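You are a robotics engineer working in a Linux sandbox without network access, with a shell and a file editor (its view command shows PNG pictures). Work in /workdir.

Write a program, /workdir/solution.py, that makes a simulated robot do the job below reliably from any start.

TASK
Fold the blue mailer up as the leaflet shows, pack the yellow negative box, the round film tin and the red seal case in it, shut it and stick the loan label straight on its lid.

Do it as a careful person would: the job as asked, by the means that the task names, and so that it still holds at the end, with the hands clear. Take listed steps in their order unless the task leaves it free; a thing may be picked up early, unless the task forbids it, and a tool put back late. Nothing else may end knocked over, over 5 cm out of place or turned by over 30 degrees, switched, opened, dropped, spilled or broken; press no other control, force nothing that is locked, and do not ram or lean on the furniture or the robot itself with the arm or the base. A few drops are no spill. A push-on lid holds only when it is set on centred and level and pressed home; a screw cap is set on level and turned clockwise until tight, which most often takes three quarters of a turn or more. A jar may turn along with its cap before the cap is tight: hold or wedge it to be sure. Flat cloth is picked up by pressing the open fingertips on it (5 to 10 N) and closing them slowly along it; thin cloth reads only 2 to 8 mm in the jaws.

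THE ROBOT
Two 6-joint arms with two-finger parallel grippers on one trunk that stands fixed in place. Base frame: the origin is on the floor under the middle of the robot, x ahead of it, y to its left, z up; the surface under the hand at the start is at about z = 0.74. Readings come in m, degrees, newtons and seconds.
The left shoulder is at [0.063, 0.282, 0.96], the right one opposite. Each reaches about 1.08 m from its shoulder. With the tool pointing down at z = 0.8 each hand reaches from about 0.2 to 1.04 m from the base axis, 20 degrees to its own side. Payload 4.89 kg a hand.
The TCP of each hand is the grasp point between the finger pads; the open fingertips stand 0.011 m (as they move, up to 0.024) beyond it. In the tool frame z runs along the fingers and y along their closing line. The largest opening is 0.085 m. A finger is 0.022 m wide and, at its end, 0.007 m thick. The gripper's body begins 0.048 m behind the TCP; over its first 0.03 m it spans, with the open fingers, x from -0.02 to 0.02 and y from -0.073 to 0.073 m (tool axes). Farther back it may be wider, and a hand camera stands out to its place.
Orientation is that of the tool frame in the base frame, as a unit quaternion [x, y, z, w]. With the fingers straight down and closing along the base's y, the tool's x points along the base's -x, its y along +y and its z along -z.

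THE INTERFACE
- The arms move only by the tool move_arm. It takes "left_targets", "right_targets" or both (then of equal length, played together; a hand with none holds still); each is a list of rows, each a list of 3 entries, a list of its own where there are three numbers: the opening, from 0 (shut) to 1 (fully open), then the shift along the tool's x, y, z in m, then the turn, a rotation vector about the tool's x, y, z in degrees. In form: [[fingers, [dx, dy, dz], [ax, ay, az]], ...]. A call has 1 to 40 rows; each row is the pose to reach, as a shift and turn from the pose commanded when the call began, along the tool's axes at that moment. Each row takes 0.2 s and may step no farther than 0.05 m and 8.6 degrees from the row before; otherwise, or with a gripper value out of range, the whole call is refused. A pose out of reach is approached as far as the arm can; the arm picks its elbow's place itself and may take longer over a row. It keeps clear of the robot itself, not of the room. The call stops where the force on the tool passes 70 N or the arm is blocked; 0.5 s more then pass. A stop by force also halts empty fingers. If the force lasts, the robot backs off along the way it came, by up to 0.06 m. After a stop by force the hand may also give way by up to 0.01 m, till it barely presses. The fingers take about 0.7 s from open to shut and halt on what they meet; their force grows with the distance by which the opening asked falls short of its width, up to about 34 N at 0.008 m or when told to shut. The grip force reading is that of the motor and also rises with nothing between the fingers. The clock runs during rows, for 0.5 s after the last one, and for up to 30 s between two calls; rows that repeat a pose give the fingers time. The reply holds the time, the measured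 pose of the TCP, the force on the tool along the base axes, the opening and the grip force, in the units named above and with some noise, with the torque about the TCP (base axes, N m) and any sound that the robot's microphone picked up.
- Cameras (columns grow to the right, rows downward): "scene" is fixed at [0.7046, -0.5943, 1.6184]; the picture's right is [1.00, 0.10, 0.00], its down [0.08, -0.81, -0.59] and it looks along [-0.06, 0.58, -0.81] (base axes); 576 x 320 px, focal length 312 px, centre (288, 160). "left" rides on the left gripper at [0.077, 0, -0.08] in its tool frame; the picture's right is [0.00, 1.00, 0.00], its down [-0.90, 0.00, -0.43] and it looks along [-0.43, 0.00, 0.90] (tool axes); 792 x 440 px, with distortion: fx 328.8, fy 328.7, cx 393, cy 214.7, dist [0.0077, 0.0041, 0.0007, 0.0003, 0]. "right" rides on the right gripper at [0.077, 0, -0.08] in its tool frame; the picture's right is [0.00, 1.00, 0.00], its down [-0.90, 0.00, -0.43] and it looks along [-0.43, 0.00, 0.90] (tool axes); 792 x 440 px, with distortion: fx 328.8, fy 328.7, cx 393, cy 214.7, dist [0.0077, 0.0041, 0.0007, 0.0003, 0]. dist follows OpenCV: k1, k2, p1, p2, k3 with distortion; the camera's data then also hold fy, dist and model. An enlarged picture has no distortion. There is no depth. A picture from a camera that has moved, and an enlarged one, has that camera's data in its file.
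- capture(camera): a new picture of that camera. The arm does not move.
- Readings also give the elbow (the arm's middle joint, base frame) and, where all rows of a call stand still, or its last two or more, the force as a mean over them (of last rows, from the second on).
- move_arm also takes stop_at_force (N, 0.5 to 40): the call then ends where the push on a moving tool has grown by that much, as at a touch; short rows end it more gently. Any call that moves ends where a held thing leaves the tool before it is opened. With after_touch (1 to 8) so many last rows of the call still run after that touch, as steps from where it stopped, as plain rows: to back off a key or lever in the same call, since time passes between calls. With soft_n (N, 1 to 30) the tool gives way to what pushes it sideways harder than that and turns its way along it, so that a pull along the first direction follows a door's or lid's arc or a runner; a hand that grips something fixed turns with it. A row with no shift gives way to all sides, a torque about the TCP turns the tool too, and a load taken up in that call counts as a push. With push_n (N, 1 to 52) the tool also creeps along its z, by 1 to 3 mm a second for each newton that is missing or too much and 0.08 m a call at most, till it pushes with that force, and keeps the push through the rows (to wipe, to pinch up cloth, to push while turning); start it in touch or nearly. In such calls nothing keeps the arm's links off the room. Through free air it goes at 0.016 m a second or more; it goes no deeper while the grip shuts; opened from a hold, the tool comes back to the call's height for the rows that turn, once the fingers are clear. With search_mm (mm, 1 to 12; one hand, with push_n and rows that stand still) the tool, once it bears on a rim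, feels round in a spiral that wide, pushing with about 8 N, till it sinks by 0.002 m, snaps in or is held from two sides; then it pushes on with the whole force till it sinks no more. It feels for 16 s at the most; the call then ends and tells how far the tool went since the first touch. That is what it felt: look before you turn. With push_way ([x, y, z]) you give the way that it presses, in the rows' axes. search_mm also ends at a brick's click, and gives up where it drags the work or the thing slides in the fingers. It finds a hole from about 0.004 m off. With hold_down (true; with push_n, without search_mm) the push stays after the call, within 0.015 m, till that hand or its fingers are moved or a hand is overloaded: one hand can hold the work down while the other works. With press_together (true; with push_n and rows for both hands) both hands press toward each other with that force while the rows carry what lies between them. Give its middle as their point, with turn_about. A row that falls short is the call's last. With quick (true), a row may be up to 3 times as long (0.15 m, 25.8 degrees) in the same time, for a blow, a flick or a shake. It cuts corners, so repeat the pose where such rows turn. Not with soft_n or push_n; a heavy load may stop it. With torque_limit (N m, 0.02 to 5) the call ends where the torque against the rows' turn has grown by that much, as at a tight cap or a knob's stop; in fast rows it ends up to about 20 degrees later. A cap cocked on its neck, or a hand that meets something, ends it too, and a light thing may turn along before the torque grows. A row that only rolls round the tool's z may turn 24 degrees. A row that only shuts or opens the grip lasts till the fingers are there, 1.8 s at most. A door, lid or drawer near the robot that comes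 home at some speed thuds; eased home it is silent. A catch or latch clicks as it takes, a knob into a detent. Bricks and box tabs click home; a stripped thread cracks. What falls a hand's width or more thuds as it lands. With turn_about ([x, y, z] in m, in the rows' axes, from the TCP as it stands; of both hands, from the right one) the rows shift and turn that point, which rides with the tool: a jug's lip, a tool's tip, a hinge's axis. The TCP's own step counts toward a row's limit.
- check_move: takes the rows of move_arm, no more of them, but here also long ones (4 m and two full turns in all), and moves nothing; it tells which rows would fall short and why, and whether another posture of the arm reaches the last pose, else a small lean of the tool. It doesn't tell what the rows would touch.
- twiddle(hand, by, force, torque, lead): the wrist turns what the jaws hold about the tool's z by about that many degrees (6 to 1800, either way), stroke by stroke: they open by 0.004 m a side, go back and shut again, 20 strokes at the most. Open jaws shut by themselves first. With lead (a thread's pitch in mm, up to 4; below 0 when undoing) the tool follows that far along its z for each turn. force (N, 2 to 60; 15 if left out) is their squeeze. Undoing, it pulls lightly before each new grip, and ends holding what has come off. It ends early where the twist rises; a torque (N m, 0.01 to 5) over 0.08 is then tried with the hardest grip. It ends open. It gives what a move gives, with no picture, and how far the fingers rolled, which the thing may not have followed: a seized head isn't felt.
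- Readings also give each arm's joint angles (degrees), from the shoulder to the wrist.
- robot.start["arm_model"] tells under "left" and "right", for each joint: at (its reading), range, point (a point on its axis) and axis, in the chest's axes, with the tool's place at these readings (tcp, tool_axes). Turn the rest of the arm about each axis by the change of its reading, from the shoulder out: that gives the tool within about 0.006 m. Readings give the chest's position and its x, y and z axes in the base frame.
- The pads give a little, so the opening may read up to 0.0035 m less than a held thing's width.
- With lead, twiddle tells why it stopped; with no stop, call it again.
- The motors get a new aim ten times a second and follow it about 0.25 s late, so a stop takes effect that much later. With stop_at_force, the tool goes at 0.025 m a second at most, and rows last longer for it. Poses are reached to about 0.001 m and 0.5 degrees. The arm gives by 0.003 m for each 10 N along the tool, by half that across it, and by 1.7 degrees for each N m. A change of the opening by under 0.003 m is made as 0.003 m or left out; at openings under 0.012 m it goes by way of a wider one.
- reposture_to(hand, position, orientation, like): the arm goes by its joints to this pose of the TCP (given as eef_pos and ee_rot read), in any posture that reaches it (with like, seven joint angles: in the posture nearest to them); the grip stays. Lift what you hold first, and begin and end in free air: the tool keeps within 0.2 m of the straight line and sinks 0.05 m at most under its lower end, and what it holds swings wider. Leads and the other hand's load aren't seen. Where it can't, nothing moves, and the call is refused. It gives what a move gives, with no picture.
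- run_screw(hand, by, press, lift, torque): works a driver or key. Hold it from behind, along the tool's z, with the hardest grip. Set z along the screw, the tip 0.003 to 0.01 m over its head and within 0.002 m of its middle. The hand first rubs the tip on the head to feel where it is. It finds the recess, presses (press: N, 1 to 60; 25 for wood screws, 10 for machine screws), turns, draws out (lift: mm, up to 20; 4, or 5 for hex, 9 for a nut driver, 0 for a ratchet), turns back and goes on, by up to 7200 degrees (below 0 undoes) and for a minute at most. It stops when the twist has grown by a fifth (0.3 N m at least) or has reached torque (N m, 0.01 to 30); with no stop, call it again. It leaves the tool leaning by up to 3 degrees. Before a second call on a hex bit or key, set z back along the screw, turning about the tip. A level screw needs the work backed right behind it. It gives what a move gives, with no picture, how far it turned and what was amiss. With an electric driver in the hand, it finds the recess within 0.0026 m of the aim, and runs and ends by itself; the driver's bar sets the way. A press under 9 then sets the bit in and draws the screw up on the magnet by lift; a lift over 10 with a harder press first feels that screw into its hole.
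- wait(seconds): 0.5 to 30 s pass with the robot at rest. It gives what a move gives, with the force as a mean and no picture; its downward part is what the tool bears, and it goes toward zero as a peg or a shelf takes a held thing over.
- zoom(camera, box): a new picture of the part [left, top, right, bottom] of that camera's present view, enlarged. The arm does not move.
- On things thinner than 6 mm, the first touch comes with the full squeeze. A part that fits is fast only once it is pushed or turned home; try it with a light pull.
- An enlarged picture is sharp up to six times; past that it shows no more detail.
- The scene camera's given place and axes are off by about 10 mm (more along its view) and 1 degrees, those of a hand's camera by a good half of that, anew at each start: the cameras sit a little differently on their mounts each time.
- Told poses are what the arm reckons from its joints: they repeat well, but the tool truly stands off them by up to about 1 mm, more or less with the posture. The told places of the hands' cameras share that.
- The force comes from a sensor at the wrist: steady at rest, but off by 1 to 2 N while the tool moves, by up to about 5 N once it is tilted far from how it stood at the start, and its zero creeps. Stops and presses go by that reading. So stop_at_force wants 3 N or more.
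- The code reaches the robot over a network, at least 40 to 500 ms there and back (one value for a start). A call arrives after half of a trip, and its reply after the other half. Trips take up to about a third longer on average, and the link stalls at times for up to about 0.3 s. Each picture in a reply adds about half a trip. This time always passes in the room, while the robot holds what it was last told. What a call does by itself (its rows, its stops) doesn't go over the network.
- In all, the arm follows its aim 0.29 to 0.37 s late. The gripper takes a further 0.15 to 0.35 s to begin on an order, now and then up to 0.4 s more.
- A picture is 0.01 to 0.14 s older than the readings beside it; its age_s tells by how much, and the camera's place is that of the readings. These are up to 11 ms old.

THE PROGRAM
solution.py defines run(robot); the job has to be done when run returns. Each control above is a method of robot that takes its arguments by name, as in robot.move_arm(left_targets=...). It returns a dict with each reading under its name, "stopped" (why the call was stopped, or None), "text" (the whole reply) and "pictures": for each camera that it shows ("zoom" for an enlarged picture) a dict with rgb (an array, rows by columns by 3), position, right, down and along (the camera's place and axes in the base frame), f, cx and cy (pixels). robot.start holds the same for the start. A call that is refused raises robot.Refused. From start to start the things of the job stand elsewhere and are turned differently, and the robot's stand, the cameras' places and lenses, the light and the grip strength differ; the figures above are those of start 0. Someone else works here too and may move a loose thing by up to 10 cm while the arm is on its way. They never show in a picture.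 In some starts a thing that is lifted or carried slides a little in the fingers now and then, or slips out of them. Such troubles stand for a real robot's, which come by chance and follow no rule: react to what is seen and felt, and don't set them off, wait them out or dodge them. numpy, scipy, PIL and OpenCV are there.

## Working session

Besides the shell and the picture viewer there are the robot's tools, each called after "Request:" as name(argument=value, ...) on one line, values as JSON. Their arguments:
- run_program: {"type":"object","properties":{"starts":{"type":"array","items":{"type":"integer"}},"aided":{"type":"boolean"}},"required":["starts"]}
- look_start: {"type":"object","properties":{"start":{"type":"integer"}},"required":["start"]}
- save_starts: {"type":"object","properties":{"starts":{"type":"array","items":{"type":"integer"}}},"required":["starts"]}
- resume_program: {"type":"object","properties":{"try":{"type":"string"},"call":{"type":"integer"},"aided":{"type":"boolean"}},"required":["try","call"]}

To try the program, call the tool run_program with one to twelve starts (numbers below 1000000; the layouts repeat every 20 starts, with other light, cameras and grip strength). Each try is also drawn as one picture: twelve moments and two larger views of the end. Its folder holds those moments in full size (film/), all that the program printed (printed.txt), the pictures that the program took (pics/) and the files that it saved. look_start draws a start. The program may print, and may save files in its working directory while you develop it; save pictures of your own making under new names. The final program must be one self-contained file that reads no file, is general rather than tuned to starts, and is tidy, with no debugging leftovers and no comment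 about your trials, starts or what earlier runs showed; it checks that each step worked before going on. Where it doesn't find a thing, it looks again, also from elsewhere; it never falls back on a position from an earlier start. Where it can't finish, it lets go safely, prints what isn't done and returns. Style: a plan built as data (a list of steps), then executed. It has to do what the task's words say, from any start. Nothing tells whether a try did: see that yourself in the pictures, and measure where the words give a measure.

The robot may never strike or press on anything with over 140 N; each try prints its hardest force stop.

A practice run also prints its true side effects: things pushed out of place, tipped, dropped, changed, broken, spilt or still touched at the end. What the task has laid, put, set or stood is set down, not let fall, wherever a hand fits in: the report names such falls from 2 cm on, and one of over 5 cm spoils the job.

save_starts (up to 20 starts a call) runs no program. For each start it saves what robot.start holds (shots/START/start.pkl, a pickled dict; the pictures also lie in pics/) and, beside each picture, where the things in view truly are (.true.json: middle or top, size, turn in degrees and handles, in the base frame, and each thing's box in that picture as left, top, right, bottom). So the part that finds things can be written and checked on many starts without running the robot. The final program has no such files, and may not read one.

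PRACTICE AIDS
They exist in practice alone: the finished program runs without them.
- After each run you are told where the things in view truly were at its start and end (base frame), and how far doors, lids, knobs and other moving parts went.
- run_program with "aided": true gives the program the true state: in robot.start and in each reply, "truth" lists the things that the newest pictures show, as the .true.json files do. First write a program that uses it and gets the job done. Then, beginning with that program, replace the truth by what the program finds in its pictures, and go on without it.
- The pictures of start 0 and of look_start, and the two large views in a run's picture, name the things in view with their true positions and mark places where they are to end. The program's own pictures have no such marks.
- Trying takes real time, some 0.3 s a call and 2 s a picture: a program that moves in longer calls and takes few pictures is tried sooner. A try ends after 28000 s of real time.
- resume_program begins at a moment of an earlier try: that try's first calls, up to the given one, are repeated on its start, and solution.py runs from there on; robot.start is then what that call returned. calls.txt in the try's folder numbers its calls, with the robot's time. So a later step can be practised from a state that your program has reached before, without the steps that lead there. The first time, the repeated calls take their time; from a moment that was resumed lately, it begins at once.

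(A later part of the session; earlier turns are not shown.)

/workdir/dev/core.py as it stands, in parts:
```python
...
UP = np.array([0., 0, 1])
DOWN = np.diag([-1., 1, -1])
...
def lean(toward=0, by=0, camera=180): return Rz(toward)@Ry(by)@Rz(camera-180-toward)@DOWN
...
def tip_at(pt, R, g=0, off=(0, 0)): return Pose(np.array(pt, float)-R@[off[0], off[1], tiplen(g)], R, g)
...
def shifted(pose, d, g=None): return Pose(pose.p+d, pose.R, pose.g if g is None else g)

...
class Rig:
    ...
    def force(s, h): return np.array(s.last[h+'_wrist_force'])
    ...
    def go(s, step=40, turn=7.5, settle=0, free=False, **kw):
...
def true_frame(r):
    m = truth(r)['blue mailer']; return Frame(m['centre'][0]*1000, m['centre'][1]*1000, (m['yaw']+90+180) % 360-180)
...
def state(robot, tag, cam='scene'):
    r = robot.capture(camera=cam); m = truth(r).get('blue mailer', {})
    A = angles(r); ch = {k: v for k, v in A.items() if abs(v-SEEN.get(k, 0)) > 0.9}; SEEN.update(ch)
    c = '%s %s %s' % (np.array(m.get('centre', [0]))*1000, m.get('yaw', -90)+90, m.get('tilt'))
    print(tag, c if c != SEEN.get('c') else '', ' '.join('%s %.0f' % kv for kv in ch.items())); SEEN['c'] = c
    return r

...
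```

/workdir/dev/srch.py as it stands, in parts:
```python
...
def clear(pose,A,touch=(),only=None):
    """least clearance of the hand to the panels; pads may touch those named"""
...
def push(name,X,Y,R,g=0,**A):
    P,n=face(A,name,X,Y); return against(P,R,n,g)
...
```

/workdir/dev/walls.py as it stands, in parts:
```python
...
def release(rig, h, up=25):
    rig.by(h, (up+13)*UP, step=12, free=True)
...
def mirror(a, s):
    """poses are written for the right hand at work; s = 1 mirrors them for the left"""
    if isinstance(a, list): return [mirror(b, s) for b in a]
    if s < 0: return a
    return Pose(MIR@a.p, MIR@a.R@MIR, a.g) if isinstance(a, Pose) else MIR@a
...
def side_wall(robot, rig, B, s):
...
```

```bash
cd /workdir; cat dev/walls.py; echo -------; tail -60 solution.py; ls runs
```

```text
def hold(rig, B, h, X, Y, R, N=30, g=0, above=45):
    rig.go(**{h: B([against((X, Y, above), R, g=g), against((X, Y, 9), R, g=g)])}, free=True)
    rig.touch(h, -14*UP); rig.bear(h, N)
def release(rig, h, up=25):
    rig.by(h, (up+13)*UP, step=12, free=True)
def drag(robot, rig, B, to):
    spots = {'left': (vec(90, 135, 3), lean(90, 15)), 'right': (vec(90, -135, 3), lean(-90, 15))}
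    rig.go(**{h: B([against(p+80*UP, R), against(p+7*UP, R)]) for h, (p, R) in spots.items()}, free=True)
    at = {}
    for h in HANDS:
        rig.touch(h, -14*UP); at[h] = B.local(rig.measured(h))
    rig.go(**{h: B(shifted(at[h], -3.5*UP)) for h in HANDS}, settle=1); print('drag F', rig.force('left'), rig.force('right'))
    way = [Frame(*(B.o+(to.o-B.o)*t)[:2], B.yaw+(to.yaw-B.yaw)*t) for t in np.linspace(0, 1, 9)[1:]]
    rig.go(**{h: [F(shifted(at[h], -3.5*UP)) for F in way] for h in HANDS}, step=10, settle=1); print('drag F', rig.force('left'), rig.force('right'))
    rig.go(**{h: to(shifted(at[h], 60*UP)) for h in HANDS}, free=True)

def pry(robot, rig, B, h, at_edge, out, path, gap=8):
    """at_edge: pose with the finger on the table against the free edge; out: its outward normal; path: offsets from there"""
    rig.go(**{h: B([shifted(at_edge, out*gap+40*UP), shifted(at_edge, out*gap+6*UP)])}, free=True)
    t = rig.touch(h, -11*UP); z = B.local(rig.measured(h)).p[2]
    rig.by(h, 0.5*UP+(rig.measured(h).p-rig.cmd[h].p), settle=1); f0 = rig.force(h)
    t2 = rig.touch(h, B.R@-out*(gap+8), step=1)
    at = B.local(rig.measured(h)); print('pry', t, t2, 'z', round(z-at_edge.p[2], 1), 'edge err', at.p-at_edge.p, 'F', B.R.T@(rig.force(h)-f0))
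    for part in path:
        rig.go(**{h: B([shifted(at, d) for d in part])}, step=3); print('   ', B.R.T@(rig.force(h)-f0), end='')
    print()
    return at
def back_wall(robot, rig, B):
    hold(rig, B, 'left', -40, 0, lean(170, 32, 90))
    print('hold', rig.force('left'))
    Y = -40; R = lean(0, 4, 270); out = vec(1, 0, 0); edge = vec(300, Y, 0); off = (0, 42.6*np.sign(R[0, 1]))
    def arc(pre=0, **A): return spot('flap', 300-pre, Y, **A)[0]-edge
    at = pry(robot, rig, B, 'right', tip_at(edge, R, 1, off), out, [[arc(7, flap=t) for t in ts] for ts in ((0,), (2, 4, 6), (9, 12, 15), (18, 21, 24, 27), (30, 33, 36, 39))])
    state(robot, 'pried')
    rig.go(right=B([shifted(at, arc(flap=39)+[14, 0, 0]), shifted(at, vec(8, 0, 25)), shifted(at, vec(8, 0, 0.5))]), free=True)
    state(robot, 'rest')
    rig.touch('right', B.R@-out*20, step=1.5); print('edge', B.local(rig.measured('right')).p-at.p)
    for ts in ((12, 18, 24), (30, 37, 45), (55, 65, 75), (82, 90)):
        rig.go(right=B([shifted(at, arc(flap=t)-[3*(t < 70), 0, 10+max(0, t-45)*.4]) for t in ts]), step=6); print(ts, B.R.T@rig.force('right'), end='')
        state(robot, '')
    def holding(th, by, g=0, pull=0):
        P, _ = spot('lid', 244+pull, Y, 1.5, back=th); R = lean(180, by, 270)
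        return tip_at(P-26*R[:, 2], R, g)
    rig.go(right=B([shifted(holding(0, 0, g), vec(1.5-42.5*g, 0, 0)) for g in (.8, .6, .4, .2)]+[holding(0, 0)]), step=5, settle=4)
    print('pinch', rig.width('right'), rig.last['right_grasp_force'], B.R.T@rig.force('right')); state(robot, ''); zoomat(robot, B.o+[100, 0, 50])
    for th in (10, 20, 35, 50, 65, 80, 95, 105, 115):
        rig.go(right=B(holding(th, max(0, th-60)*.55)), step=12); print(th, B.R.T@rig.force('right'), end=''); state(robot, '')
    zoomat(robot, B.o+[0, 0, 100])
    rig.go(right=B([holding(th, max(0, th-60)*.55) for th in (100, 85, 70, 55)]), step=20)
    rig.go(right=B(holding(55, 0, .7)), settle=3); rig.by('right', 50*UP, free=True)
    state(robot, 'rest')
    rig.go(right=B([tip_at((215, Y, 230), lean(0, 0, 225)), tip_at((225, Y, 220), DOWN), tip_at((215, Y, 150), DOWN)]))
    for th, r, by in ((60, 185, 5), (75, 175, 15), (90, 160, 25), (97, 120, 30), (102, 80, 30), (105, 52, 30), (115, 50, 30), (130, 48, 30), (140, 48, 25), (150, 50, 25), (160, 52, 25), (170, 52, 25)):
        rig.go(right=B(push('back', 61.5+r, Y-15, lean(0, by), back=th)), step=10, settle=1)
        print(th, B.R.T@rig.force('right'), end=' '); state(robot, '')
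        
    rig.go(right=B([push('back', 110, Y, lean(0, 30), back=th) for th in (140, 120, 100)]+[tip_at((130, -100, 80), lean(0, 15)), tip_at((150, -220, 120), DOWN)]), step=10)
    state(robot, 'back done')

MIR = np.diag([1., -1, 1])
def mirror(a, s):
    """poses are written for the right hand at work; s = 1 mirrors them for the left"""
    if isinstance(a, list): return [mirror(b, s) for b in a]
    if s < 0: return a
    return Pose(MIR@a.p, MIR@a.R@MIR, a.g) if isinstance(a, Pose) else MIR@a
def front_wall(robot, rig, B):
    hold(rig, B, 'left', 27, -10, lean(108, 30, 165), above=80)
    Y = -32; R = DOWN; out = vec(-1, 0, 0); edge = vec(-124.3, Y, 0)
    def arc(pre=0, **A): return spot('front', -124.3+pre, Y, **A)[0]-edge
    rig.go(right=B([tip_at((0, -220, 150), DOWN), tip_at((-140, -100, 100), DOWN)]))
    at = pry(robot, rig, B, 'right', against(edge, R, out), out, [[arc(7, front=t) for t in ts] for ts in ((0,), (2, 4, 6), (9, 12, 15), (18, 21, 24, 27), (30, 33, 36, 39))])
    state(robot, 'pried')
    rig.go(right=B([shifted(at, arc(front=39)+14*out), shifted(at, 8*out+25*UP), shifted(at, 8*out+.5*UP)]), free=True)
    state(robot, 'rest')
    rig.touch('right', B.R@-out*20, step=1.5); print('edge', B.local(rig.measured('right')).p-at.p)
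    for ts in ((12, 18, 24), (30, 37, 45), (55, 65)):
        rig.go(right=B([shifted(at, arc(front=t)-3*out-10*UP) for t in ts]), step=6); print(ts, B.R.T@rig.force('right'), end='')
        state(robot, '')
    for th, Y, by in ((80, -45, 10), (100, -60, 20), (120, -75, 25), (135, -75, 25), (148, -75, 25), (158, -75, 25), (168, -75, 25)):
        rig.go(right=B(push('front', -113, Y, lean(215, by, 200), front=th)), step=8, settle=1)
        print(th, B.R.T@rig.force('right'), end=' '); state(robot, '')
    zoomat(robot, B.o+[0, 0, 50])
    rig.go(right=B([push('front', -113, Y, lean(215, 25, 200), front=th) for th in (150, 130, 110, 90, 70)]+[tip_at((-110, -120, 100), DOWN)]), step=10)
    release(rig, 'left', 80)
    state(robot, 'front done')
def ears(robot, rig, B, s):
    h, o, n = ('right', 'left', 'R') if s < 0 else ('left', 'right', 'L')
    M = lambda a: B(mirror(a, s))
    p = mirror(against((-8, 55, 3), lean(90, 20, 90)), s)
    rig.go(**{o: B(shifted(p, 120*UP)), h: M(tip_at((-100, -170, 110), DOWN))})
    hold(rig, B, o, -8, -55*s, p.R, above=80)
    W = dict(front=86, back=86)
    R = DOWN; P = lambda a: push('Rfear', -80, -104.7-45, R, Rfear=a, **W)
    rig.go(**{h: M([shifted(P(-45), 70*UP), P(-45)])}, free=True)
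    for a in ((-15, 15, 45), (70, 90), (110, 130), (145,), (160,), (175,)):
        rig.go(**{h: M([P(x) for x in a])}, step=10); print(a, B.R.T@rig.force(h), end=' '); state(robot, '', h)
    rig.go(**{h: M([P(150), P(120), P(90), P(60), shifted(P(60), 70*UP)])}, step=15)
    state(robot, 'front ear')
    K = ((-40, 290, 36, 285), (-15, 285, 36, 280), (15, 268, 35, 265), (45, 240, 30, 215), (70, 225, 26, 205), (90, 215, 24, 200), (110, 208, 25, 195), (130, 200, 26, 190), (145, 195, 28, 190), (160, 195, 30, 190), (175, 195, 30, 190))
    K = [push('Rbear', 86, -104.7-45, lean(*k[1:]), Rbear=k[0], **W) for k in K]
    rig.go(**{h: M([shifted(K[0], (-60, -60, 60)), shifted(K[0], (0, -50, 20)), K[0]])}, free=True)
    for k in K[1:]:
        rig.go(**{h: M(k)}, step=10); print(B.R.T@rig.force(h), end=' '); state(robot, '', h)
    rig.go(**{h: M([K[8], K[6], K[4], shifted(K[4], (-20, -40, 70))])}, step=15)
    state(robot, 'back ear', h); state(robot, 'back ear'); zoomat(robot, B.o+[0, 0, 50])
def finger(pt, R, n, g, way):
    """the finger that lies toward `way` touches pt"""
    side = np.sign(R[:, 1]@way); C = corners(g); C = C[np.sign(C[:, 1]+1e-6*side) == side]-[0, side*(42.5*g+2.25), 0]
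    return tip_at(pt+n*(C@R.T@-n).max(), R, g, (0, side*(42.5*g+2.25)))
def side_wall(robot, rig, B, s):
    h = 'right' if s < 0 else 'left'; M = lambda a: mirror(a, s); out = vec(0, -1, 0); edge = vec(0, -240, 0)
    R = lean(270, 4, 180)
    def arc(t, f, pre=0): return spot('Rinner', 0, -240+pre, Router=t, Rtop=f/2, Rinner=f/2)[0]-edge
    e = tip_at(edge, R, 1, (0, -42.6))
    rig.go(**{h: B(M(shifted(e, (0, 0, 100))))})
    at = pry(robot, rig, B, h, M(e), M(out), [[M(arc(0, t, 7)) for t in ts] for ts in ((0,), (2, 4, 6), (9, 12, 15), (20, 25, 30), (35, 40, 45), (50, 55, 60, 65))])
    state(robot, 'pried', h); at = M(at)
    rig.go(**{h: B(M([shifted(at, arc(0, 65)+20*out), shifted(at, 70*UP)]))}, free=True)
    state(robot, 'rest', h)
    e = tip_at(edge+10*out, DOWN)
    rig.go(**{h: B(M([shifted(e, 3*out+70*UP), shifted(e, 3*out+6*UP)]))}, free=True)
    for ts in (((0, 22), (0, 30), (2, 42)), ((6, 52), (12, 55)), ((20, 55), (30, 55))):
        rig.go(**{h: B(M([shifted(e, arc(*t)-20*UP) for t in ts]))}, step=8); print(ts, B.R.T@rig.force(h), end='')
        state(robot, '', h)
    for t, f, g in ((45, 55, 0), (60, 55, 0), (75, 55, .35), (90, 55, .7), (90, 80, .7), (90, 100, .7), (90, 120, .7)):
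        P, n = spot('Rinner', 0, -220, Router=t, Rtop=f/2, Rinner=f/2)
        rig.go(**{h: B(M(finger(P, DOWN, n, g, -out)))}, step=8, settle=1); print(t, f, B.R.T@rig.force(h), end=''); state(robot, '', h)
    for g, z in ((.55, 40), (.45, 32), (.35, 26), (.25, 22), (.16, 20), (0, 20)):
        rig.go(**{h: B(M(tip_at((0, -111+42.5*max(g, .14), z), DOWN, g)))}, step=5, settle=2); print(g, rig.width(h), rig.last[h+'_grasp_force'], B.R.T@rig.force(h), [v for k, v in rig.last.items() if 'sound' in k or 'hear' in k], end=''); state(robot, '', h)
    rig.go(**{h: shifted(rig.cmd[h], (0, 0, 0), .4)}, settle=3); rig.by(h, 80*UP, free=True)
    state(robot, 'done', h)
-------
        state(robot, '')
    for th, Y, by in ((80, -45, 10), (100, -60, 20), (120, -75, 25), (135, -75, 25), (148, -75, 25), (158, -75, 25), (168, -75, 25)):
        rig.go(right=B(push('front', -113, Y, lean(215, by, 200), front=th)), step=8, settle=1)
        print(th, B.R.T@rig.force('right'), end=' '); state(robot, '')
    zoomat(robot, B.o+[0, 0, 50])
    rig.go(right=B([push('front', -113, Y, lean(215, 25, 200), front=th) for th in (150, 130, 110, 90, 70)]+[tip_at((-110, -120, 100), DOWN)]), step=10)
    release(rig, 'left', 80)
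    state(robot, 'front done')
def ears(robot, rig, B, s):
    h, o, n = ('right', 'left', 'R') if s < 0 else ('left', 'right', 'L')
    M = lambda a: B(mirror(a, s))
    p = mirror(against((-8, 55, 3), lean(90, 20, 90)), s)
    rig.go(**{o: B(shifted(p, 120*UP)), h: M(tip_at((-100, -170, 110), DOWN))})
    hold(rig, B, o, -8, -55*s, p.R, above=80)
    W = dict(front=86, back=86)
    R = DOWN; P = lambda a: push('Rfear', -80, -104.7-45, R, Rfear=a, **W)
    rig.go(**{h: M([shifted(P(-45), 70*UP), P(-45)])}, free=True)
    for a in ((-15, 15, 45), (70, 90), (110, 130), (145,), (160,), (175,)):
        rig.go(**{h: M([P(x) for x in a])}, step=10); print(a, B.R.T@rig.force(h), end=' '); state(robot, '', h)
    rig.go(**{h: M([P(150), P(120), P(90), P(60), shifted(P(60), 70*UP)])}, step=15)
    state(robot, 'front ear')
    K = ((-40, 290, 36, 285), (-15, 285, 36, 280), (15, 268, 35, 265), (45, 240, 30, 215), (70, 225, 26, 205), (90, 215, 24, 200), (110, 208, 25, 195), (130, 200, 26, 190), (145, 195, 28, 190), (160, 195, 30, 190), (175, 195, 30, 190))
    K = [push('Rbear', 86, -104.7-45, lean(*k[1:]), Rbear=k[0], **W) for k in K]
    rig.go(**{h: M([shifted(K[0], (-60, -60, 60)), shifted(K[0], (0, -50, 20)), K[0]])}, free=True)
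    for k in K[1:]:
        rig.go(**{h: M(k)}, step=10); print(B.R.T@rig.force(h), end=' '); state(robot, '', h)
    rig.go(**{h: M([K[8], K[6], K[4], shifted(K[4], (-20, -40, 70))])}, step=15)
    state(robot, 'back ear', h); state(robot, 'back ear'); zoomat(robot, B.o+[0, 0, 50])
def finger(pt, R, n, g, way):
    """the finger that lies toward `way` touches pt"""
    side = np.sign(R[:, 1]@way); C = corners(g); C = C[np.sign(C[:, 1]+1e-6*side) == side]-[0, side*(42.5*g+2.25), 0]
    return tip_at(pt+n*(C@R.T@-n).max(), R, g, (0, side*(42.5*g+2.25)))
def side_wall(robot, rig, B, s):
    h = 'right' if s < 0 else 'left'; M = lambda a: mirror(a, s); out = vec(0, -1, 0); edge = vec(0, -240, 0)
    R = lean(270, 4, 180)
    def arc(t, f, pre=0): return spot('Rinner', 0, -240+pre, Router=t, Rtop=f/2, Rinner=f/2)[0]-edge
    e = tip_at(edge, R, 1, (0, -42.6))
    rig.go(**{h: B(M(shifted(e, (0, 0, 100))))})
    at = pry(robot, rig, B, h, M(e), M(out), [[M(arc(0, t, 7)) for t in ts] for ts in ((0,), (2, 4, 6), (9, 12, 15), (20, 25, 30), (35, 40, 45), (50, 55, 60, 65))])
    state(robot, 'pried', h); at = M(at)
    rig.go(**{h: B(M([shifted(at, arc(0, 65)+20*out), shifted(at, 70*UP)]))}, free=True)
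    state(robot, 'rest', h)
    e = tip_at(edge+10*out, DOWN)
    rig.go(**{h: B(M([shifted(e, 3*out+70*UP), shifted(e, 3*out+6*UP)]))}, free=True)
    for ts in (((0, 22), (0, 30), (2, 42)), ((6, 52), (12, 55)), ((20, 55), (30, 55))):
        rig.go(**{h: B(M([shifted(e, arc(*t)-20*UP) for t in ts]))}, step=8); print(ts, B.R.T@rig.force(h), end='')
        state(robot, '', h)
    for t, f, g in ((45, 55, 0), (60, 55, 0), (75, 55, .35), (90, 55, .7), (90, 80, .7), (90, 100, .7), (90, 120, .7)):
        P, n = spot('Rinner', 0, -220, Router=t, Rtop=f/2, Rinner=f/2)
        rig.go(**{h: B(M(finger(P, DOWN, n, g, -out)))}, step=8, settle=1); print(t, f, B.R.T@rig.force(h), end=''); state(robot, '', h)
    for g, z in ((.55, 40), (.45, 32), (.35, 26), (.25, 22), (.16, 20), (0, 20)):
        rig.go(**{h: B(M(tip_at((0, -111+42.5*max(g, .14), z), DOWN, g)))}, step=5, settle=2); print(g, rig.width(h), rig.last[h+'_grasp_force'], B.R.T@rig.force(h), [v for k, v in rig.last.items() if 'sound' in k or 'hear' in k], end=''); state(robot, '', h)
    rig.go(**{h: shifted(rig.cmd[h], (0, 0, 0), .4)}, settle=3); rig.by(h, 80*UP, free=True)
    state(robot, 'done', h)
def run(robot):
    rig = Rig(robot)
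    rig.cmd['right'] = shifted(rig.cmd['right'], -13*UP)
    B = true_frame(state(robot, 'ears', 'left'))
    side_wall(robot, rig, B, 1)
    release(rig, 'right', 100)
002_start0
003_start0
004_start6
005_start6
006_start6
007_start6
008_start6
009_start19
010_start6
011_start6
012_start6
013_start6
014_start6
015_start6
016_start6
017_start6
```

```bash
cd /workdir; cat runs/017_start6/printed.txt; ls runs/017_start6/pics runs/017_start6; cat dev/model.py; cat dev/srch.py; cat dev/lay.py; cat dev/rect.py; cat dev/mont.py
```

```text
ears [603. -51. 741.] -2.0 0 back 69 front 79 Lbear 84 Lfear 89 Rbear 87 Rfear 88
pry True True z -0.6 edge err [-0.2 -1.3 -0.2] F [-0.3  1.7 -0.5]
    [ 0.7 15.  -0.6]    [-0.3 13.8 -0.1]    [-0.8 12.5  1.1]    [ 0.3 10.3  2.3]    [0.1 7.7 3.4]    [0.1 4.3 3.1]
pried [603. -53. 741.] -2.0 0 Linner 52 Ltop 13
rest  Linner 22 Ltop -1
((0, 22), (0, 30), (2, 42)) [0.9 2.  0.6]  Linner 38 Louter 1 Ltop 6
((6, 52), (12, 55)) [-1.   2.1  0.1]  Linner 48 Louter 10 Ltop 11
((20, 55), (30, 55)) [-0.9  1.8  0.4]  Linner 51 Louter 27 Ltop 12
45 55 [0.1 1.6 0.3]  Linner 49 Louter 43
60 55 [0.4 1.1 1. ] [604. -53. 741.] -2.0 0 Linner 47 Louter 59 Ltop 11
75 55 [-0.1  1.3  1. ]  Linner 46 Louter 75
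90 55 [0.4 0.8 1.9]  Lbear 91 Lfear 91 Louter 90
90 80 [-0.   0.9  2.3]  Lbear 95 Lfear 98 Linner 65 Louter 92 Ltop 14
90 100 [1.  0.3 2.3]  Lbear 96 Lfear 102 Linner 85
90 120 [-2.1 -1.4  7.1]  Lbear 93 Lfear 96 Linner 103 Ltop 12
0.55 50.8 8.6 [-1.2 -4.4 15. ] []  Lbear 89 Lfear 90 Linner 107 Louter 90
0.45 47.199999999999996 15.2 [-7.  -9.4 29.9] []  Linner 108 Ltop 13
0.35 44.8 16.1 [ -6.4 -16.8  37.9] []  back 71 Ltop 15
!! stopped in row 3 (left hand): the held thing left the tool; the commanded pose is now the measured one []
0.25 38.800000000000004 4.3 [-5.6  1.7 11.7] []  Lbear 92 Lfear 91 Linner 106
0.16 35.6 23.4 [-13.2 -25.9  56.6] []  back 72 Lbear 89 Lfear 90 Linner 110 Ltop 18
0 34.8 22.7 [ -9.4 -28.2  53.1] []  Ltop 21
   sync left [ 0.7 -1.  -4. ]
done [604. -51. 741.] -2.0 0 back 74 Lbear 85 Lfear 89 Linner 66 Louter 52 Ltop 9
runs/017_start6:
calls.txt
film
film.png
pics
printed.txt
solution.py

runs/017_start6/pics:
257_zoom.json
257_zoom.png
258_left.json
258_left.png
271_left.json
271_left.png
273_left.json
273_left.png
276_left.json
276_left.png
278_left.json
278_left.png
281_left.json
281_left.png
283_left.json
283_left.png
285_left.json
285_left.png
287_left.json
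287_left.png
289_left.json
289_left.png
291_left.json
291_left.png
293_left.json
293_left.png
295_left.json
295_left.png
297_left.json
297_left.png
300_left.json
300_left.png
302_left.json
302_left.png
304_left.json
304_left.png
306_left.json
306_left.png
308_left.json
308_left.png
311_left.json
311_left.png
import math, pickle, numpy as np, cv2
from scipy.spatial.transform import Rotation as Rot
from scipy.spatial import cKDTree
DOWN = np.array([[-1., 0, 0], [0, 1, 0], [0, 0, -1]])
def Rz(d): return Rot.from_euler('z', d, degrees=True).as_matrix()
def Ry(d): return Rot.from_euler('y', d, degrees=True).as_matrix()
def Rx(d): return Rot.from_euler('x', d, degrees=True).as_matrix()
def tiplen(g): return float(np.interp(g, [0, .25, .5, .75, 1], [23.6, 23.6, 22, 17.6, 10.6]))
def sym(p): return p+[(x, -y) for x, y in p[::-1]]
PAN = {'base': (None, None, None, sym([(-61.5, 108.3), (61.5, 108.3)])),
 'front': ('base', (-61.5, 0), (-1, 0), sym([(-124.3, 105), (-61.5, 105)])),
 'back': ('base', (61.5, 0), (1, 0), sym([(61.5, 105), (124.5, 105)])),
 'lid': ('back', (124.5, 0), (1, 0), sym([(124.5, 98), (244, 98)])),
 'flap': ('lid', (244, 0), (1, 0), sym([(244, 92), (282, 92), (295, 86), (300, 73)]))}
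for n, s in (('L', 1), ('R', -1)):
    m = lambda p: [(x, s*y) for x, y in p]
    PAN[n+'fear'] = ('front', (0, s*104.7), (0, s), m([(-64, 104.7), (-64, 160), (-67, 162.7), (-107, 162.7), (-119.5, 138), (-122, 104.7)]))
    PAN[n+'bear'] = ('back', (0, s*104.7), (0, s), m([(64, 104.7), (64, 160), (67, 162.7), (107, 162.7), (119.5, 138), (122, 104.7)]))
    PAN[n+'outer'] = ('base', (0, s*108.3), (0, s), m([(-62.5, 108.3), (-62.5, 171.4), (62.5, 171.4), (62.5, 108.3)]))
    PAN[n+'top'] = (n+'outer', (0, s*171.4), (0, s), m([(-58, 171.4), (-58, 178), (58, 178), (58, 171.4)]))
    PAN[n+'inner'] = (n+'top', (0, s*178), (0, s), m([(-58, 178), (-55.5, 240), (55.5, 240), (58, 178)]))
    PAN[n+'wing'] = ('lid', (0, s*97.3), (0, s), m([(127, 97.3), (129, 108), (140, 123), (157, 138), (178, 151), (218, 151), (237, 97.3)]))
def frames(A):
    F = {}
    for n, (par, o, d, poly) in PAN.items():
        if par is None: F[n] = (np.eye(3), np.zeros(3)); continue
        o = np.array([*o, 1.5]); R = Rot.from_rotvec(np.cross([*d, 0], [0, 0, 1])*math.radians(A.get(n, 0))).as_matrix()
        Rp, tp = F[par]; F[n] = (Rp@R, Rp@(o-R@o)+tp)
    return F
def polys(A):
    F = frames(A); return {n: np.array([(x, y, 1.5) for x, y in PAN[n][3]])@F[n][0].T+F[n][1] for n in PAN}
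def polydist(P, poly):
    poly = np.array(poly, float); a = poly; b = np.roll(poly, -1, 0); e = b-a
    w = P[:, None, :2]-a; t = np.clip((w*e).sum(-1)/np.maximum((e*e).sum(-1), 1e-9), 0, 1)
    d = np.linalg.norm(w-t[..., None]*e, axis=-1).min(1)
    cr = e[:, 0]*w[..., 1]-e[:, 1]*w[..., 0]
    inside = (cr >= 0).all(1) | (cr <= 0).all(1)
    return np.hypot(np.where(inside, 0, d), P[:, 2]-1.5)-1.5
def boxdist(P, A):
    F = frames(A); return {n: polydist((P-F[n][1])@F[n][0], PAN[n][3]) for n in PAN}
def prism(poly, hx, step=3):
    pts = []
    for a, b in zip(poly, poly[1:]+poly[:1]):
        n = max(1, int(math.dist(a, b)/step))
        for k in range(n):
            y, z = np.array(a)+(np.array(b)-a)*k/n
            pts += [(x, y, z) for x in np.linspace(-hx, hx, max(2, int(2*hx/step)+1))]
    return np.array(pts)
_H = {}
def handpts(g):
    """tool frame, mm; returns points and a flag for the pads"""
    g = round(g, 2)
    if g in _H: return _H[g]
    w = 42.5*g; L = tiplen(g); ky = np.interp(g, [0, .5, 1], [62, 67, 70]); kz = -np.interp(g, [0, .5, 1], [62, 76, 90])
    P, pad = [], []
    for s in (1, -1):
        p = prism([(s*w, L), (s*(w+4.5), L), (s*(w+10), L-6), (s*(w+10), L-37), (s*w, L-37)], 11, 2.5); P.append(p); pad += [True]*len(p)
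        p = prism([(s*(w+10), L-37), (s*(w+31), L-45), (s*ky, kz), (s*36, -85), (s*8, -48), (s*(w+3), L-40)], 16, 4); P.append(p); pad += [False]*len(p)
    q = [prism([(-20, -48), (20, -48), (40, -75), (38, -100), (-38, -100), (-40, -75)], 20, 6)]
    q.append(np.array([(38*math.cos(a), 38*math.sin(a), -z) for a in np.linspace(0, 6.283, 24) for z in range(100, 316, 10)]))
    q.append(prism([(-22, -83), (22, -83), (22, -120), (-22, -120)], 12, 6)+[-42, 0, 0])
    q.append(prism([(-22, -82), (22, -82), (22, -115), (-22, -115)], 17, 6)+[82, 0, 0])
    q.append(prism([(-15, -105), (15, -105), (15, -125), (-15, -125)], 14, 6)+[52, 0, 0])
    for p in q: P.append(p); pad += [False]*len(p)
    _H[g] = np.vstack(P), np.array(pad); return _H[g]
def place(tip, R, g=0, off=(0, 0)):
    return np.array(tip, float)-R@[off[0], off[1], tiplen(g)], R, g
def hand(pose):
    p, R, g = pose; P, pad = handpts(g); return P@R.T+p, pad
ARM = pickle.load(open('/workdir/shots/0/start.pkl', 'rb'))['arm_model']
J = [0, 1, 3, 4, 5, 6]
def fk(h, q):
    m = ARM[h]; R = np.eye(3); t = np.array([0, 0, .96]); pts = []; ax = []
    for j, a in zip(J, q):
        o = np.array(m['point'][j]); w = np.array(m['axis'][j]); w = w/np.linalg.norm(w)
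        pts.append(R@o+t); ax.append(R@w)
        Rj = Rot.from_rotvec(w*math.radians(a-m['at'][j])).as_matrix(); t = R@(o-Rj@o)+t; R = R@Rj
    return R@m['tcp']+t, R@np.array(m['tool_axes']).T, np.array(pts), np.array(ax)
def ik(h, p, R, q=None):
    q = np.array([ARM[h]['at'][j] for j in J] if q is None else q, float)
    for it in range(150):
        p0, R0, pts, ax = fk(h, q); e = np.r_[p-p0, 0.3*Rot.from_matrix(R@R0.T).as_rotvec()]
        if np.linalg.norm(e) < 1e-4: break
        Jm = np.vstack([np.cross(ax, p0-pts).T, 0.3*ax.T]); d = np.degrees(np.linalg.solve(Jm.T@Jm+1e-4*np.eye(6), Jm.T@e))
        q += d*min(1, 8/abs(d).max()); q[2] = max(q[2], 2)
    return q, np.linalg.norm(e)
def links(h, q):
    p, R, pts, ax = fk(h, q); n = ax[1]*np.sign(ax[1]@(pts[2]-pts[1]))
    w1 = pts[3]; w2 = pts[4]; w3 = p-R[:, 2]*.242; el = pts[2]
    return [(pts[1], el-n*.133, .058), (el-n*.16, el+n*.06, .06), (el, w1, .045), (w1+n*.045, w2-n*.02, .042), (w2-(w3-w2)*.65, w3, .042)]
def linkpts(h, q):
    return np.array([(*(a+(b-a)*t), r) for a, b, r in links(h, q) for t in np.linspace(0, 1, 14)])
def report(tag, A, c=(0.6, 0, 0), q0={}, **H):
    """clearances (mm): hand to panels (pads apart), table, other hand; joint angles"""
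    out = [tag]; W = {}; Q = {}; Rw = Rz(c[2]); o = np.array([c[0], c[1], .74])
    for h, pose in H.items():
        P, pad = hand(pose); D = boxdist(P, A)
        body = sorted((d[~pad].min(), n) for n, d in D.items())[:2]; pads = sorted((d[pad].min(), n) for n, d in D.items())[:2]
        q, e = ik(h, o+Rw@pose[0]/1000, Rw@pose[1], q0.get(h)); Q[h] = q; L = linkpts(h, q); L = np.c_[(L[:, :3]-o)@Rw*1000, L[:, 3]*1000]
        W[h] = np.vstack([np.c_[P, 0*P[:, 0]], L]); la = min((d-L[:, 3]).min() for d in boxdist(L[:, :3], A).values())
        f = lambda v: ' '.join('%s %.0f' % (n, d) for d, n in v)
        out.append('%s: pad[%s] body[%s] z %.0f arm %.0f q %s%s' % (h[0], f(pads), f(body), P[~pad, 2].min(), la, q.round().astype(int).tolist(), ' UNREACH %.3f' % e if e > 1e-3 else ''))
    if len(W) == 2:
        a, b = W['left'], W['right']; hb = b[:, 3] == 0
        d1 = (cKDTree(b[hb, :3]).query(a[:, :3])[0]-a[:, 3]).min()
        d2 = (np.linalg.norm(a[:, None, :3]-b[None, ~hb, :3], axis=-1)-a[:, None, 3]-b[None, ~hb, 3]).min()
        out.append('gap %.0f' % min(d1, d2))
    print(' | '.join(out)); return Q
def draw(A, H, S=1.3):
    ims = []
    for U, V, u0, v0 in (((1, 0, 0), (0, 0, -1), 170, 330), ((0, -1, 0), (0, 0, -1), 250, 330), ((0, -1, 0), (-1, 0, 0), 250, 200)):
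        im = np.full((int(340*S), int(500*S) if u0 == 250 else int(420*S), 3), 255, np.uint8); pr = lambda P: np.int32(np.c_[P@U+u0, P@V+v0]*S)
        for pose, col in zip(H, ((0, 0, 220), (0, 150, 0))):
            for u, v in pr(hand(pose)[0]): cv2.circle(im, (int(u), int(v)), 0, col)
        for P in polys(A).values(): cv2.polylines(im, [pr(P)], True, (255, 60, 0), 1)
        ims.append(im)
    return np.hstack(ims)
def lean(toward, by, cam):
    """tool leaning its top by `by` deg toward azimuth `toward`; camera at azimuth `cam` before leaning"""
    return Rz(toward)@Ry(by)@Rz(-toward)@Rz(cam-180)@DOWN
import sys; sys.path.insert(0,'/workdir/dev')
from model import *
_S={}
def sparse(g):
    g=round(g,1)
    if g not in _S:
        P,pad=handpts(g); k=np.unique(np.round(P/np.where(pad,5,9)[:,None]).astype(int)+pad[:,None]*1000,axis=0,return_index=True)[1]; _S[g]=P[k],pad[k]
    return _S[g]
def hp(pose):
    p,R,g=pose; P,pad=sparse(g); return P@R.T+p,pad
def clear(pose,A,touch=(),only=None):
    """least clearance of the hand to the panels; pads may touch those named"""
    P,pad=hp(pose); F=frames(A); best=(P[~pad,2].min()+10,'table')
    for n in (only or PAN):
        Q=P[~pad] if n in touch else P
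        d=polydist((Q-F[n][1])@F[n][0],PAN[n][3]).min()
        if n=='base' : d+=10
        if d<best[0]: best=(d,n)
    return best
def gap(a,b): return cKDTree(hp(a)[0]).query(hp(b)[0])[0].min()
def corners(g):
    w=42.5*g; return np.array([(x,s*(w+y),z) for x in(-11,11) for s in(-1,1) for y,z in((0,0),(4.5,0),(10,-6))])
def against(pt,R,n,g=0):
    """fingertip centre over pt, backed off along n (outward normal) till it only touches"""
    n=np.array(n,float); h=(corners(g)@R.T@-n).max(); return place(np.array(pt)+n*h,R,g)
def face(A,name,X,Y,side=-1):
    R,t=frames(A)[name]; return R@[X,Y,1.5+1.5*side]+t,R[:,2]*side
def push(name,X,Y,R,g=0,**A):
    P,n=face(A,name,X,Y); return against(P,R,n,g)
def reach(h,pose,c=(600,0,0)):
    Rw=Rz(c[2]); q,e=ik(h,np.array([c[0],c[1],740])/1000+Rw@pose[0]/1000,Rw@pose[1]); return q.round().astype(int).tolist() if e<1e-3 else None
import json,glob,sys,numpy as np,cv2
sys.path.insert(0,'dev')
from model import *
def lay(k):
    T={}
    for f in glob.glob(f'shots/{k}/pics/*.true.json'):
        d=json.load(open(f))
        for t in (d if isinstance(d,list) else d['things']): T[t['name']]=t
    return T
if __name__=='__main__':
  ims=[]
  for k in range(20):
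    T=lay(k); m=T['blue mailer']; im=np.full((230,300,3),255,np.uint8)
    pr=lambda P:np.int32(np.c_[150-P[:,1]*.22,290-P[:,0]*.22-20])
    c=np.array(m['centre'][:2])*1000; yaw=m['yaw']+90
    for P in polys({}).values(): cv2.polylines(im,[pr((P@Rz(yaw).T)[:,:2]+c)],True,(255,60,0),1)
    s='%2d box %4.0f %4.0f %4.0f'%(k,*c,yaw)
    for n,col in (('pine loan tray',(0,150,0)),('label feeder',(0,0,0)),('loan label',(0,0,255))):
        if n in T:
            t=T[n]; a,b=np.array(t['size'][:2])*500; q=np.array([[a,b,0],[a,-b,0],[-a,-b,0],[-a,b,0]])@Rz(t['yaw']).T
            cv2.polylines(im,[pr(q[:,:2]+np.array(t['centre'][:2])*1000)],True,col,1); s+=' | %s %4.0f %4.0f %4.0f'%(n[-6:],*np.array(t['centre'][:2])*1000,t['yaw'])
    for x in (400,600,800): cv2.line(im,(0,int(270-x*.22)),(8,int(270-x*.22)),(0,0,0))
    cv2.putText(im,str(k),(10,20),0,.6,(0,0,0)); cv2.rectangle(im,(0,0),(299,229),(180,180,180)); ims.append(im); print(s)
  cv2.imwrite('view/a.png',np.vstack([np.hstack(ims[i:i+5]) for i in range(0,20,5)]))
import json,cv2,numpy as np
def loadpic(f):
    d=json.load(open(f[:-4]+'.json')); d['rgb']=cv2.imread(f)[:,:,::-1].copy(); return d
def proj(pic,P):
    P=np.asarray(P,float)-np.array(pic['position'])
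    z=P@np.array(pic['along']); x=P@np.array(pic['right'])/z; y=P@np.array(pic['down'])/z
    if 'dist' in pic:
        k1,k2,p1,p2,k3=pic['dist']; r2=x*x+y*y; s=1+k1*r2+k2*r2*r2+k3*r2**3
        x,y=x*s+2*p1*x*y+p2*(r2+2*x*x), y*s+p1*(r2+2*y*y)+2*p2*x*y
    return np.stack([pic['cx']+pic['f']*x,pic['cy']+pic.get('fy',pic['f'])*y],-1)
def rect(pic,c,yaw,z,xr,yr,res):
    X,Y=np.meshgrid(np.arange(xr[1],xr[0],-res),np.arange(yr[1],yr[0],-res),indexing='ij')
    a=np.radians(yaw)
    P=np.stack([c[0]+X*np.cos(a)-Y*np.sin(a),c[1]+X*np.sin(a)+Y*np.cos(a),z+0*X],-1)
    uv=proj(pic,P).astype(np.float32)
    return cv2.remap(pic['rgb'],uv[...,0],uv[...,1],cv2.INTER_LINEAR)
import sys,cv2,numpy as np,os
def mont(files,out,cols=2,rot=False,scale=1.0,label=True):
    ims=[]
    for f in files:
        im=cv2.imread(f)
        if rot: im=im[::-1,::-1].copy()
        if scale!=1: im=cv2.resize(im,None,fx=scale,fy=scale,interpolation=cv2.INTER_AREA if scale<1 else cv2.INTER_CUBIC)
        if label: cv2.putText(im,os.path.basename(f)[:-4],(4,16),0,0.5,(0,255,255),1)
        ims.append(im)
    H=max(i.shape[0] for i in ims);W=max(i.shape[1] for i in ims)
    ims=[cv2.copyMakeBorder(i,0,H-i.shape[0],0,W-i.shape[1],0) for i in ims]
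    while len(ims)%cols: ims.append(np.zeros_like(ims[0]))
    cv2.imwrite(out,np.vstack([np.hstack(ims[r:r+cols]) for r in range(0,len(ims),cols)]))
if __name__=='__main__':
    a=sys.argv[1:]
    rot='-r' in a; a=[x for x in a if x!='-r']
    mont(a[3:],a[0],int(a[1]),rot,float(a[2]))
```

```bash
cd /workdir; P=runs/017_start6/pics; python3 dev/mont.py view/a.png 3 0.8 $P/258_left.png $P/291_left.png $P/295_left.png $P/297_left.png $P/302_left.png $P/308_left.png; python3 -c "
import json;d=json.load(open('shots/6/pics/000_scene.true.json'))
for t in (d if isinstance(d,list) else d['things']): print(t)
"; ls shots/6/pics
```

```text
{'name': 'blue mailer', 'centre': [0.654, -0.052, 0.741], 'size': [0.216, 0.123, 0.003], 'yaw': -94.0, 'tilt': 0, 'foot_top_z': [0.74, 0.743], 'box': [257, 172, 340, 236]}
{'name': 'yellow negative box', 'centre': [0.72, 0.295, 0.753], 'size': [0.105, 0.048, 0.017], 'yaw': -90.0, 'tilt': 0, 'foot_top_z': [0.745, 0.762], 'box': [248, 119, 276, 141]}
{'name': 'blue mailer inside', 'top': [0.658, -0.052, 0.743], 'size': [0.172, 0.096], 'yaw': -94.0}
{'name': 'round film tin', 'centre': [0.639, 0.295, 0.753], 'size': [0.056, 0.056, 0.017], 'yaw': -90.0, 'tilt': 0, 'foot_top_z': [0.745, 0.762], 'box': [228, 129, 247, 142]}
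{'name': 'red seal case', 'centre': [0.558, 0.295, 0.753], 'size': [0.07, 0.046, 0.016], 'yaw': -90.0, 'tilt': 0, 'foot_top_z': [0.745, 0.761], 'box': [200, 133, 223, 151]}
{'name': 'loan label', 'centre': [0.679, -0.428, 0.815], 'size': [0.114, 0.092, 0.0], 'yaw': -93.0, 'tilt': 0, 'foot_top_z': [0.814, 0.816], 'box': [370, 255, 455, 320]}
{'name': 'blue mailer right outer wall', 'centre': [0.645, -0.191, 0.741], 'moves': 'turns', 'axis': [-1.0, 0.07, 0.0], 'pivot': [0.647, -0.16, 0.741], 'now': 0.0, 'shut_open': [90.0, 0.0], 'box': [290, 222, 354, 256]}
{'name': 'blue mailer right wall top', 'centre': [0.642, -0.226, 0.741], 'moves': 'turns', 'axis': [-1.0, 0.07, 0.0], 'pivot': [0.643, -0.223, 0.741], 'now': 0.0, 'shut_open': [90.0, 0.0], 'box': [304, 240, 354, 257]}
{'name': 'blue mailer right back ear', 'centre': [0.737, -0.19, 0.741], 'handles': [[0.731, -0.212, 0.741]], 'moves': 'turns', 'axis': [-1.0, 0.07, 0.0], 'pivot': [0.741, -0.163, 0.741], 'now': 0.0, 'shut_open': [90.0, 0.0], 'box': [340, 214, 369, 236]}
{'name': 'blue mailer right inner wall', 'centre': [0.64, -0.26, 0.741], 'handles': [[0.639, -0.284, 0.741]], 'moves': 'turns', 'axis': [-1.0, 0.07, 0.0], 'pivot': [0.642, -0.229, 0.741], 'now': 0.0, 'shut_open': [90.0, 0.0], 'box': [305, 242, 368, 278]}
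{'name': 'blue mailer right front ear', 'centre': [0.554, -0.178, 0.741], 'handles': [[0.556, -0.2, 0.741]], 'moves': 'turns', 'axis': [-1.0, 0.07, 0.0], 'pivot': [0.554, -0.15, 0.741], 'now': -0.0, 'shut_open': [90.0, 0.0], 'box': [264, 236, 298, 259]}
{'name': 'pine loan tray', 'centre': [0.64, 0.295, 0.745], 'size': [0.15, 0.25, 0.011], 'yaw': -90.0, 'tilt': 0, 'foot_top_z': [0.74, 0.751], 'box': [190, 118, 285, 161]}
{'name': 'blue mailer back wall', 'centre': [0.747, -0.058, 0.741], 'moves': 'turns', 'axis': [-0.07, -1.0, 0.0], 'pivot': [0.715, -0.056, 0.741], 'now': 0.0, 'shut_open': [90.0, 0.0], 'box': [301, 168, 363, 221]}
{'name': 'blue mailer front wall', 'centre': [0.561, -0.046, 0.741], 'moves': 'turns', 'axis': [0.07, 1.0, 0.0], 'pivot': [0.593, -0.048, 0.741], 'now': 0.0, 'shut_open': [90.0, 0.0], 'box': [234, 184, 289, 244]}
{'name': 'blue mailer right lid wing', 'centre': [0.831, -0.184, 0.741], 'handles': [[0.842, -0.207, 0.741]], 'moves': 'turns', 'axis': [-1.0, 0.07, 0.0], 'pivot': [0.83, -0.161, 0.741], 'now': 0.0, 'shut_open': [90.0, 0.0], 'box': [362, 200, 408, 221]}
{'name': 'blue mailer lid', 'centre': [0.838, -0.064, 0.741], 'moves': 'turns', 'axis': [-0.07, -1.0, 0.0], 'pivot': [0.778, -0.06, 0.741], 'now': 0.0, 'shut_open': [90.0, 0.0], 'box': [323, 160, 403, 212]}
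000_left.json
000_left.png
000_left.true.json
000_right.json
000_right.png
000_right.true.json
000_scene.json
000_scene.png
000_scene.true.json
```

View /workdir/view/a.png

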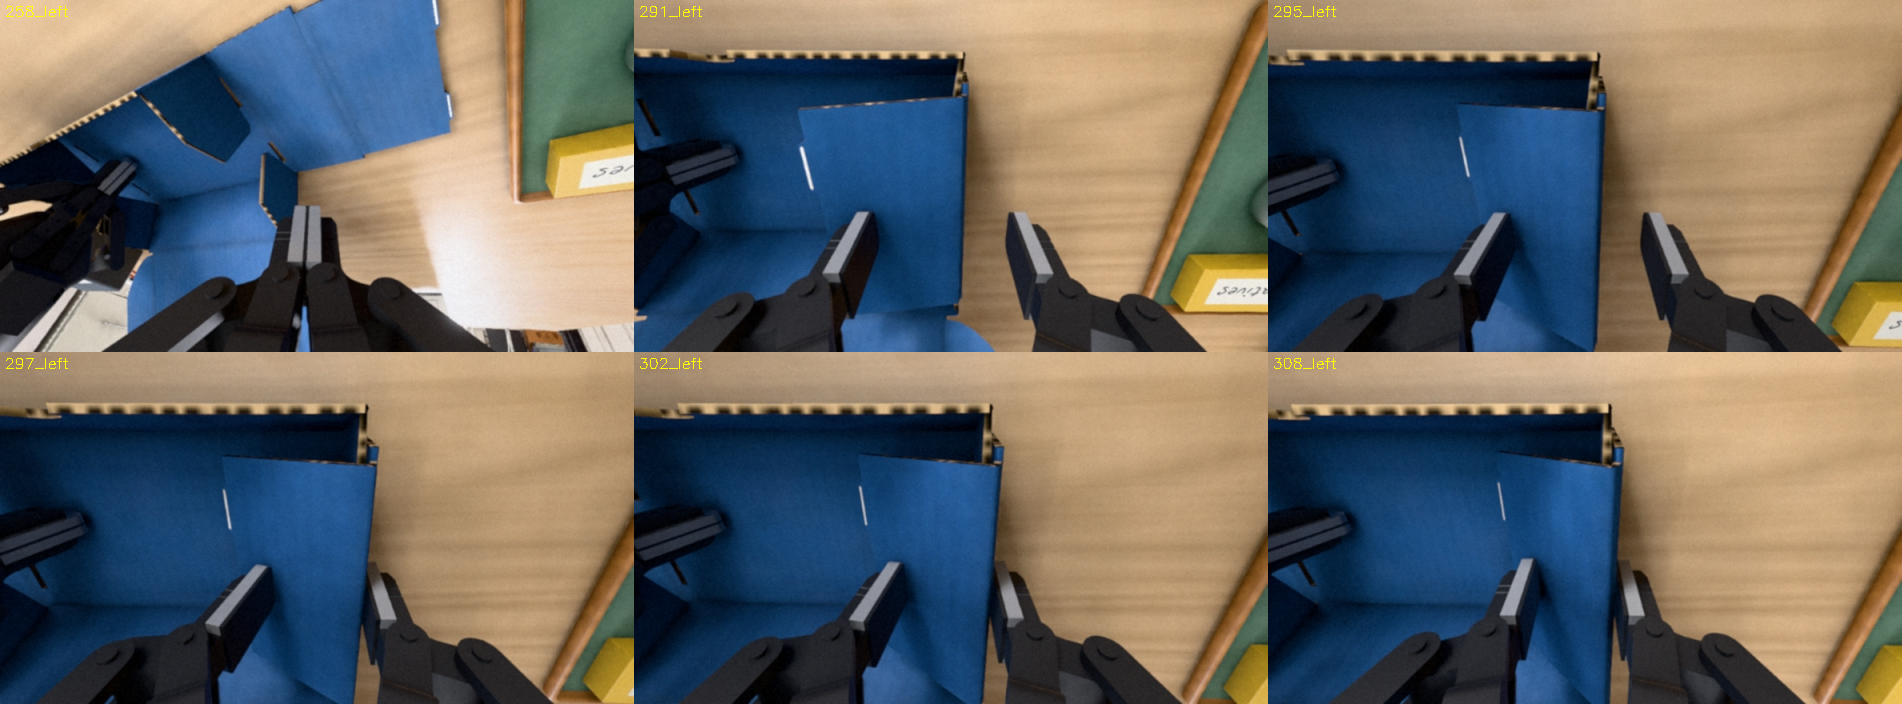

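```bash
cd /workdir
cat >> dev/walls.py <<'E'
def upright(robot, rig, B, s):
    h = 'right' if s < 0 else 'left'; M = lambda a: B(mirror(a, s))
    P = lambda th: push('front', -115, -50, DOWN, front=th)
    rig.go(**{h: M([tip_at((-110, -150, 130), DOWN), shifted(P(60), 70*UP), P(60)])}, free=True)
    for th in (85, 90, 95, 99):
        rig.go(**{h: M(P(th))}, step=6, settle=1); print(th, B.R.T@rig.force(h), end=''); state(robot, '')
    rig.go(**{h: M([P(60), shifted(P(60), 70*UP)])}, step=15); state(robot, 'front up')
    R = lean(315, 30, 200)
    P = lambda th, Y=-85: push('back', 115, Y, R, back=th)
    rig.go(**{h: M([tip_at((-60, -220, 130), DOWN), tip_at((130, -220, 100), R), P(45, -200), P(45)])}, free=True); state(robot, 'behind')
    for th in (85, 90, 95, 99):
        rig.go(**{h: M(P(th))}, step=6, settle=1); print(th, B.R.T@rig.force(h), end=''); state(robot, '')
    rig.go(**{h: M([P(45), P(45, -200), tip_at((130, -220, 100), R), tip_at((0, -220, 130), DOWN)])}, step=25); state(robot, 'back up')
E
cat > /tmp/t.py <<'E'
import sys; sys.path.insert(0,'/workdir/dev')
from srch import *
A=dict(back=75,lid=-12,flap=25,front=85,Rfear=88,Lfear=88,Rbear=88,Lbear=88)
for th in (45,70,90):
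  best=[]
  for tw in range(270,361,15):
    for by in (10,20,30,40):
      for cam in (135,180,225,270):
        for Y in (-95,-85,-70):
          R=lean(tw,by,cam); B=dict(A,back=max(th,69))
          p=push('back',115,Y,R,back=th); c=clear(p,B,touch=('back',))
          best.append((round(c[0],1),c[1],tw,by,cam,Y))
  best.sort(reverse=True); print(th,[b for b in best if b[3]<=30][:8])
E
python3 /tmp/t.py
```

```text
45 [(np.float64(1.5), 'flap', 345, 30, 180, -95), (np.float64(0.9), 'lid', 330, 30, 180, -95), (np.float64(0.9), 'Rwing', 330, 30, 180, -85), (np.float64(-0.2), 'lid', 360, 30, 180, -95), (np.float64(-0.7), 'flap', 360, 30, 180, -70), (np.float64(-0.7), 'flap', 360, 30, 180, -85), (np.float64(-0.7), 'Rwing', 270, 30, 225, -85), (np.float64(-0.7), 'Rwing', 270, 30, 225, -95)]
70 [(np.float64(-0.9), 'flap', 360, 30, 180, -70), (np.float64(-0.9), 'flap', 360, 30, 180, -85), (np.float64(-0.9), 'flap', 360, 30, 180, -95), (np.float64(-0.9), 'Rwing', 330, 30, 135, -95), (np.float64(-1.1), 'lid', 360, 10, 180, -70), (np.float64(-1.1), 'lid', 360, 10, 180, -85), (np.float64(-1.1), 'lid', 360, 10, 180, -95), (np.float64(-1.1), 'lid', 330, 10, 270, -95)]
90 [(np.float64(4.6), 'lid', 330, 30, 180, -85), (np.float64(3.9), 'Rbear', 330, 30, 180, -95), (np.float64(2.6), 'lid', 315, 30, 180, -85), (np.float64(2.6), 'Rwing', 315, 30, 180, -95), (np.float64(0.6), 'lid', 315, 30, 180, -70), (np.float64(0.3), 'flap', 345, 20, 180, -95), (np.float64(0.1), 'lid', 300, 20, 180, -85), (np.float64(0.1), 'lid', 300, 20, 180, -95)]
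```

```bash
cd /workdir; python3 - <<'E'
s=open('dev/walls.py').read()
i=s.index("    R = lean(315, 30, 200)")
s=s[:i]+'''    Y = -55
    rig.go(**{h: M([tip_at((-60, -220, 130), DOWN), tip_at((200, -220, 200), DOWN), tip_at((230, Y, 220), DOWN), tip_at((215, Y, 150), DOWN)])}, free=True); state(robot, 'behind')
    for th, r, by in ((60, 175, 10), (72, 160, 20), (82, 140, 25), (88, 120, 25), (94, 110, 25), (99, 110, 25)):
        rig.go(**{h: M(push('back', 61.5+r, Y, lean(0, by), back=th))}, step=8, settle=1); print(th, B.R.T@rig.force(h), end=''); state(robot, '')
    rig.go(**{h: M([push('back', 171.5, Y, lean(0, 25), back=70), tip_at((170, -220, 150), DOWN), tip_at((0, -220, 130), DOWN)])}, step=25); state(robot, 'back up')
'''
open('dev/walls.py','w').write(s)
E
cat dev/core.py dev/walls.py - > solution.py <<'E'
def run(robot):
    rig = Rig(robot)
    rig.cmd['right'] = shifted(rig.cmd['right'], -13*UP)
    B = true_frame(state(robot, 'ears', 'left'))
    upright(robot, rig, B, 1)
    side_wall(robot, rig, B, 1)
    release(rig, 'right', 100)
E
```

```text
(no output)
```

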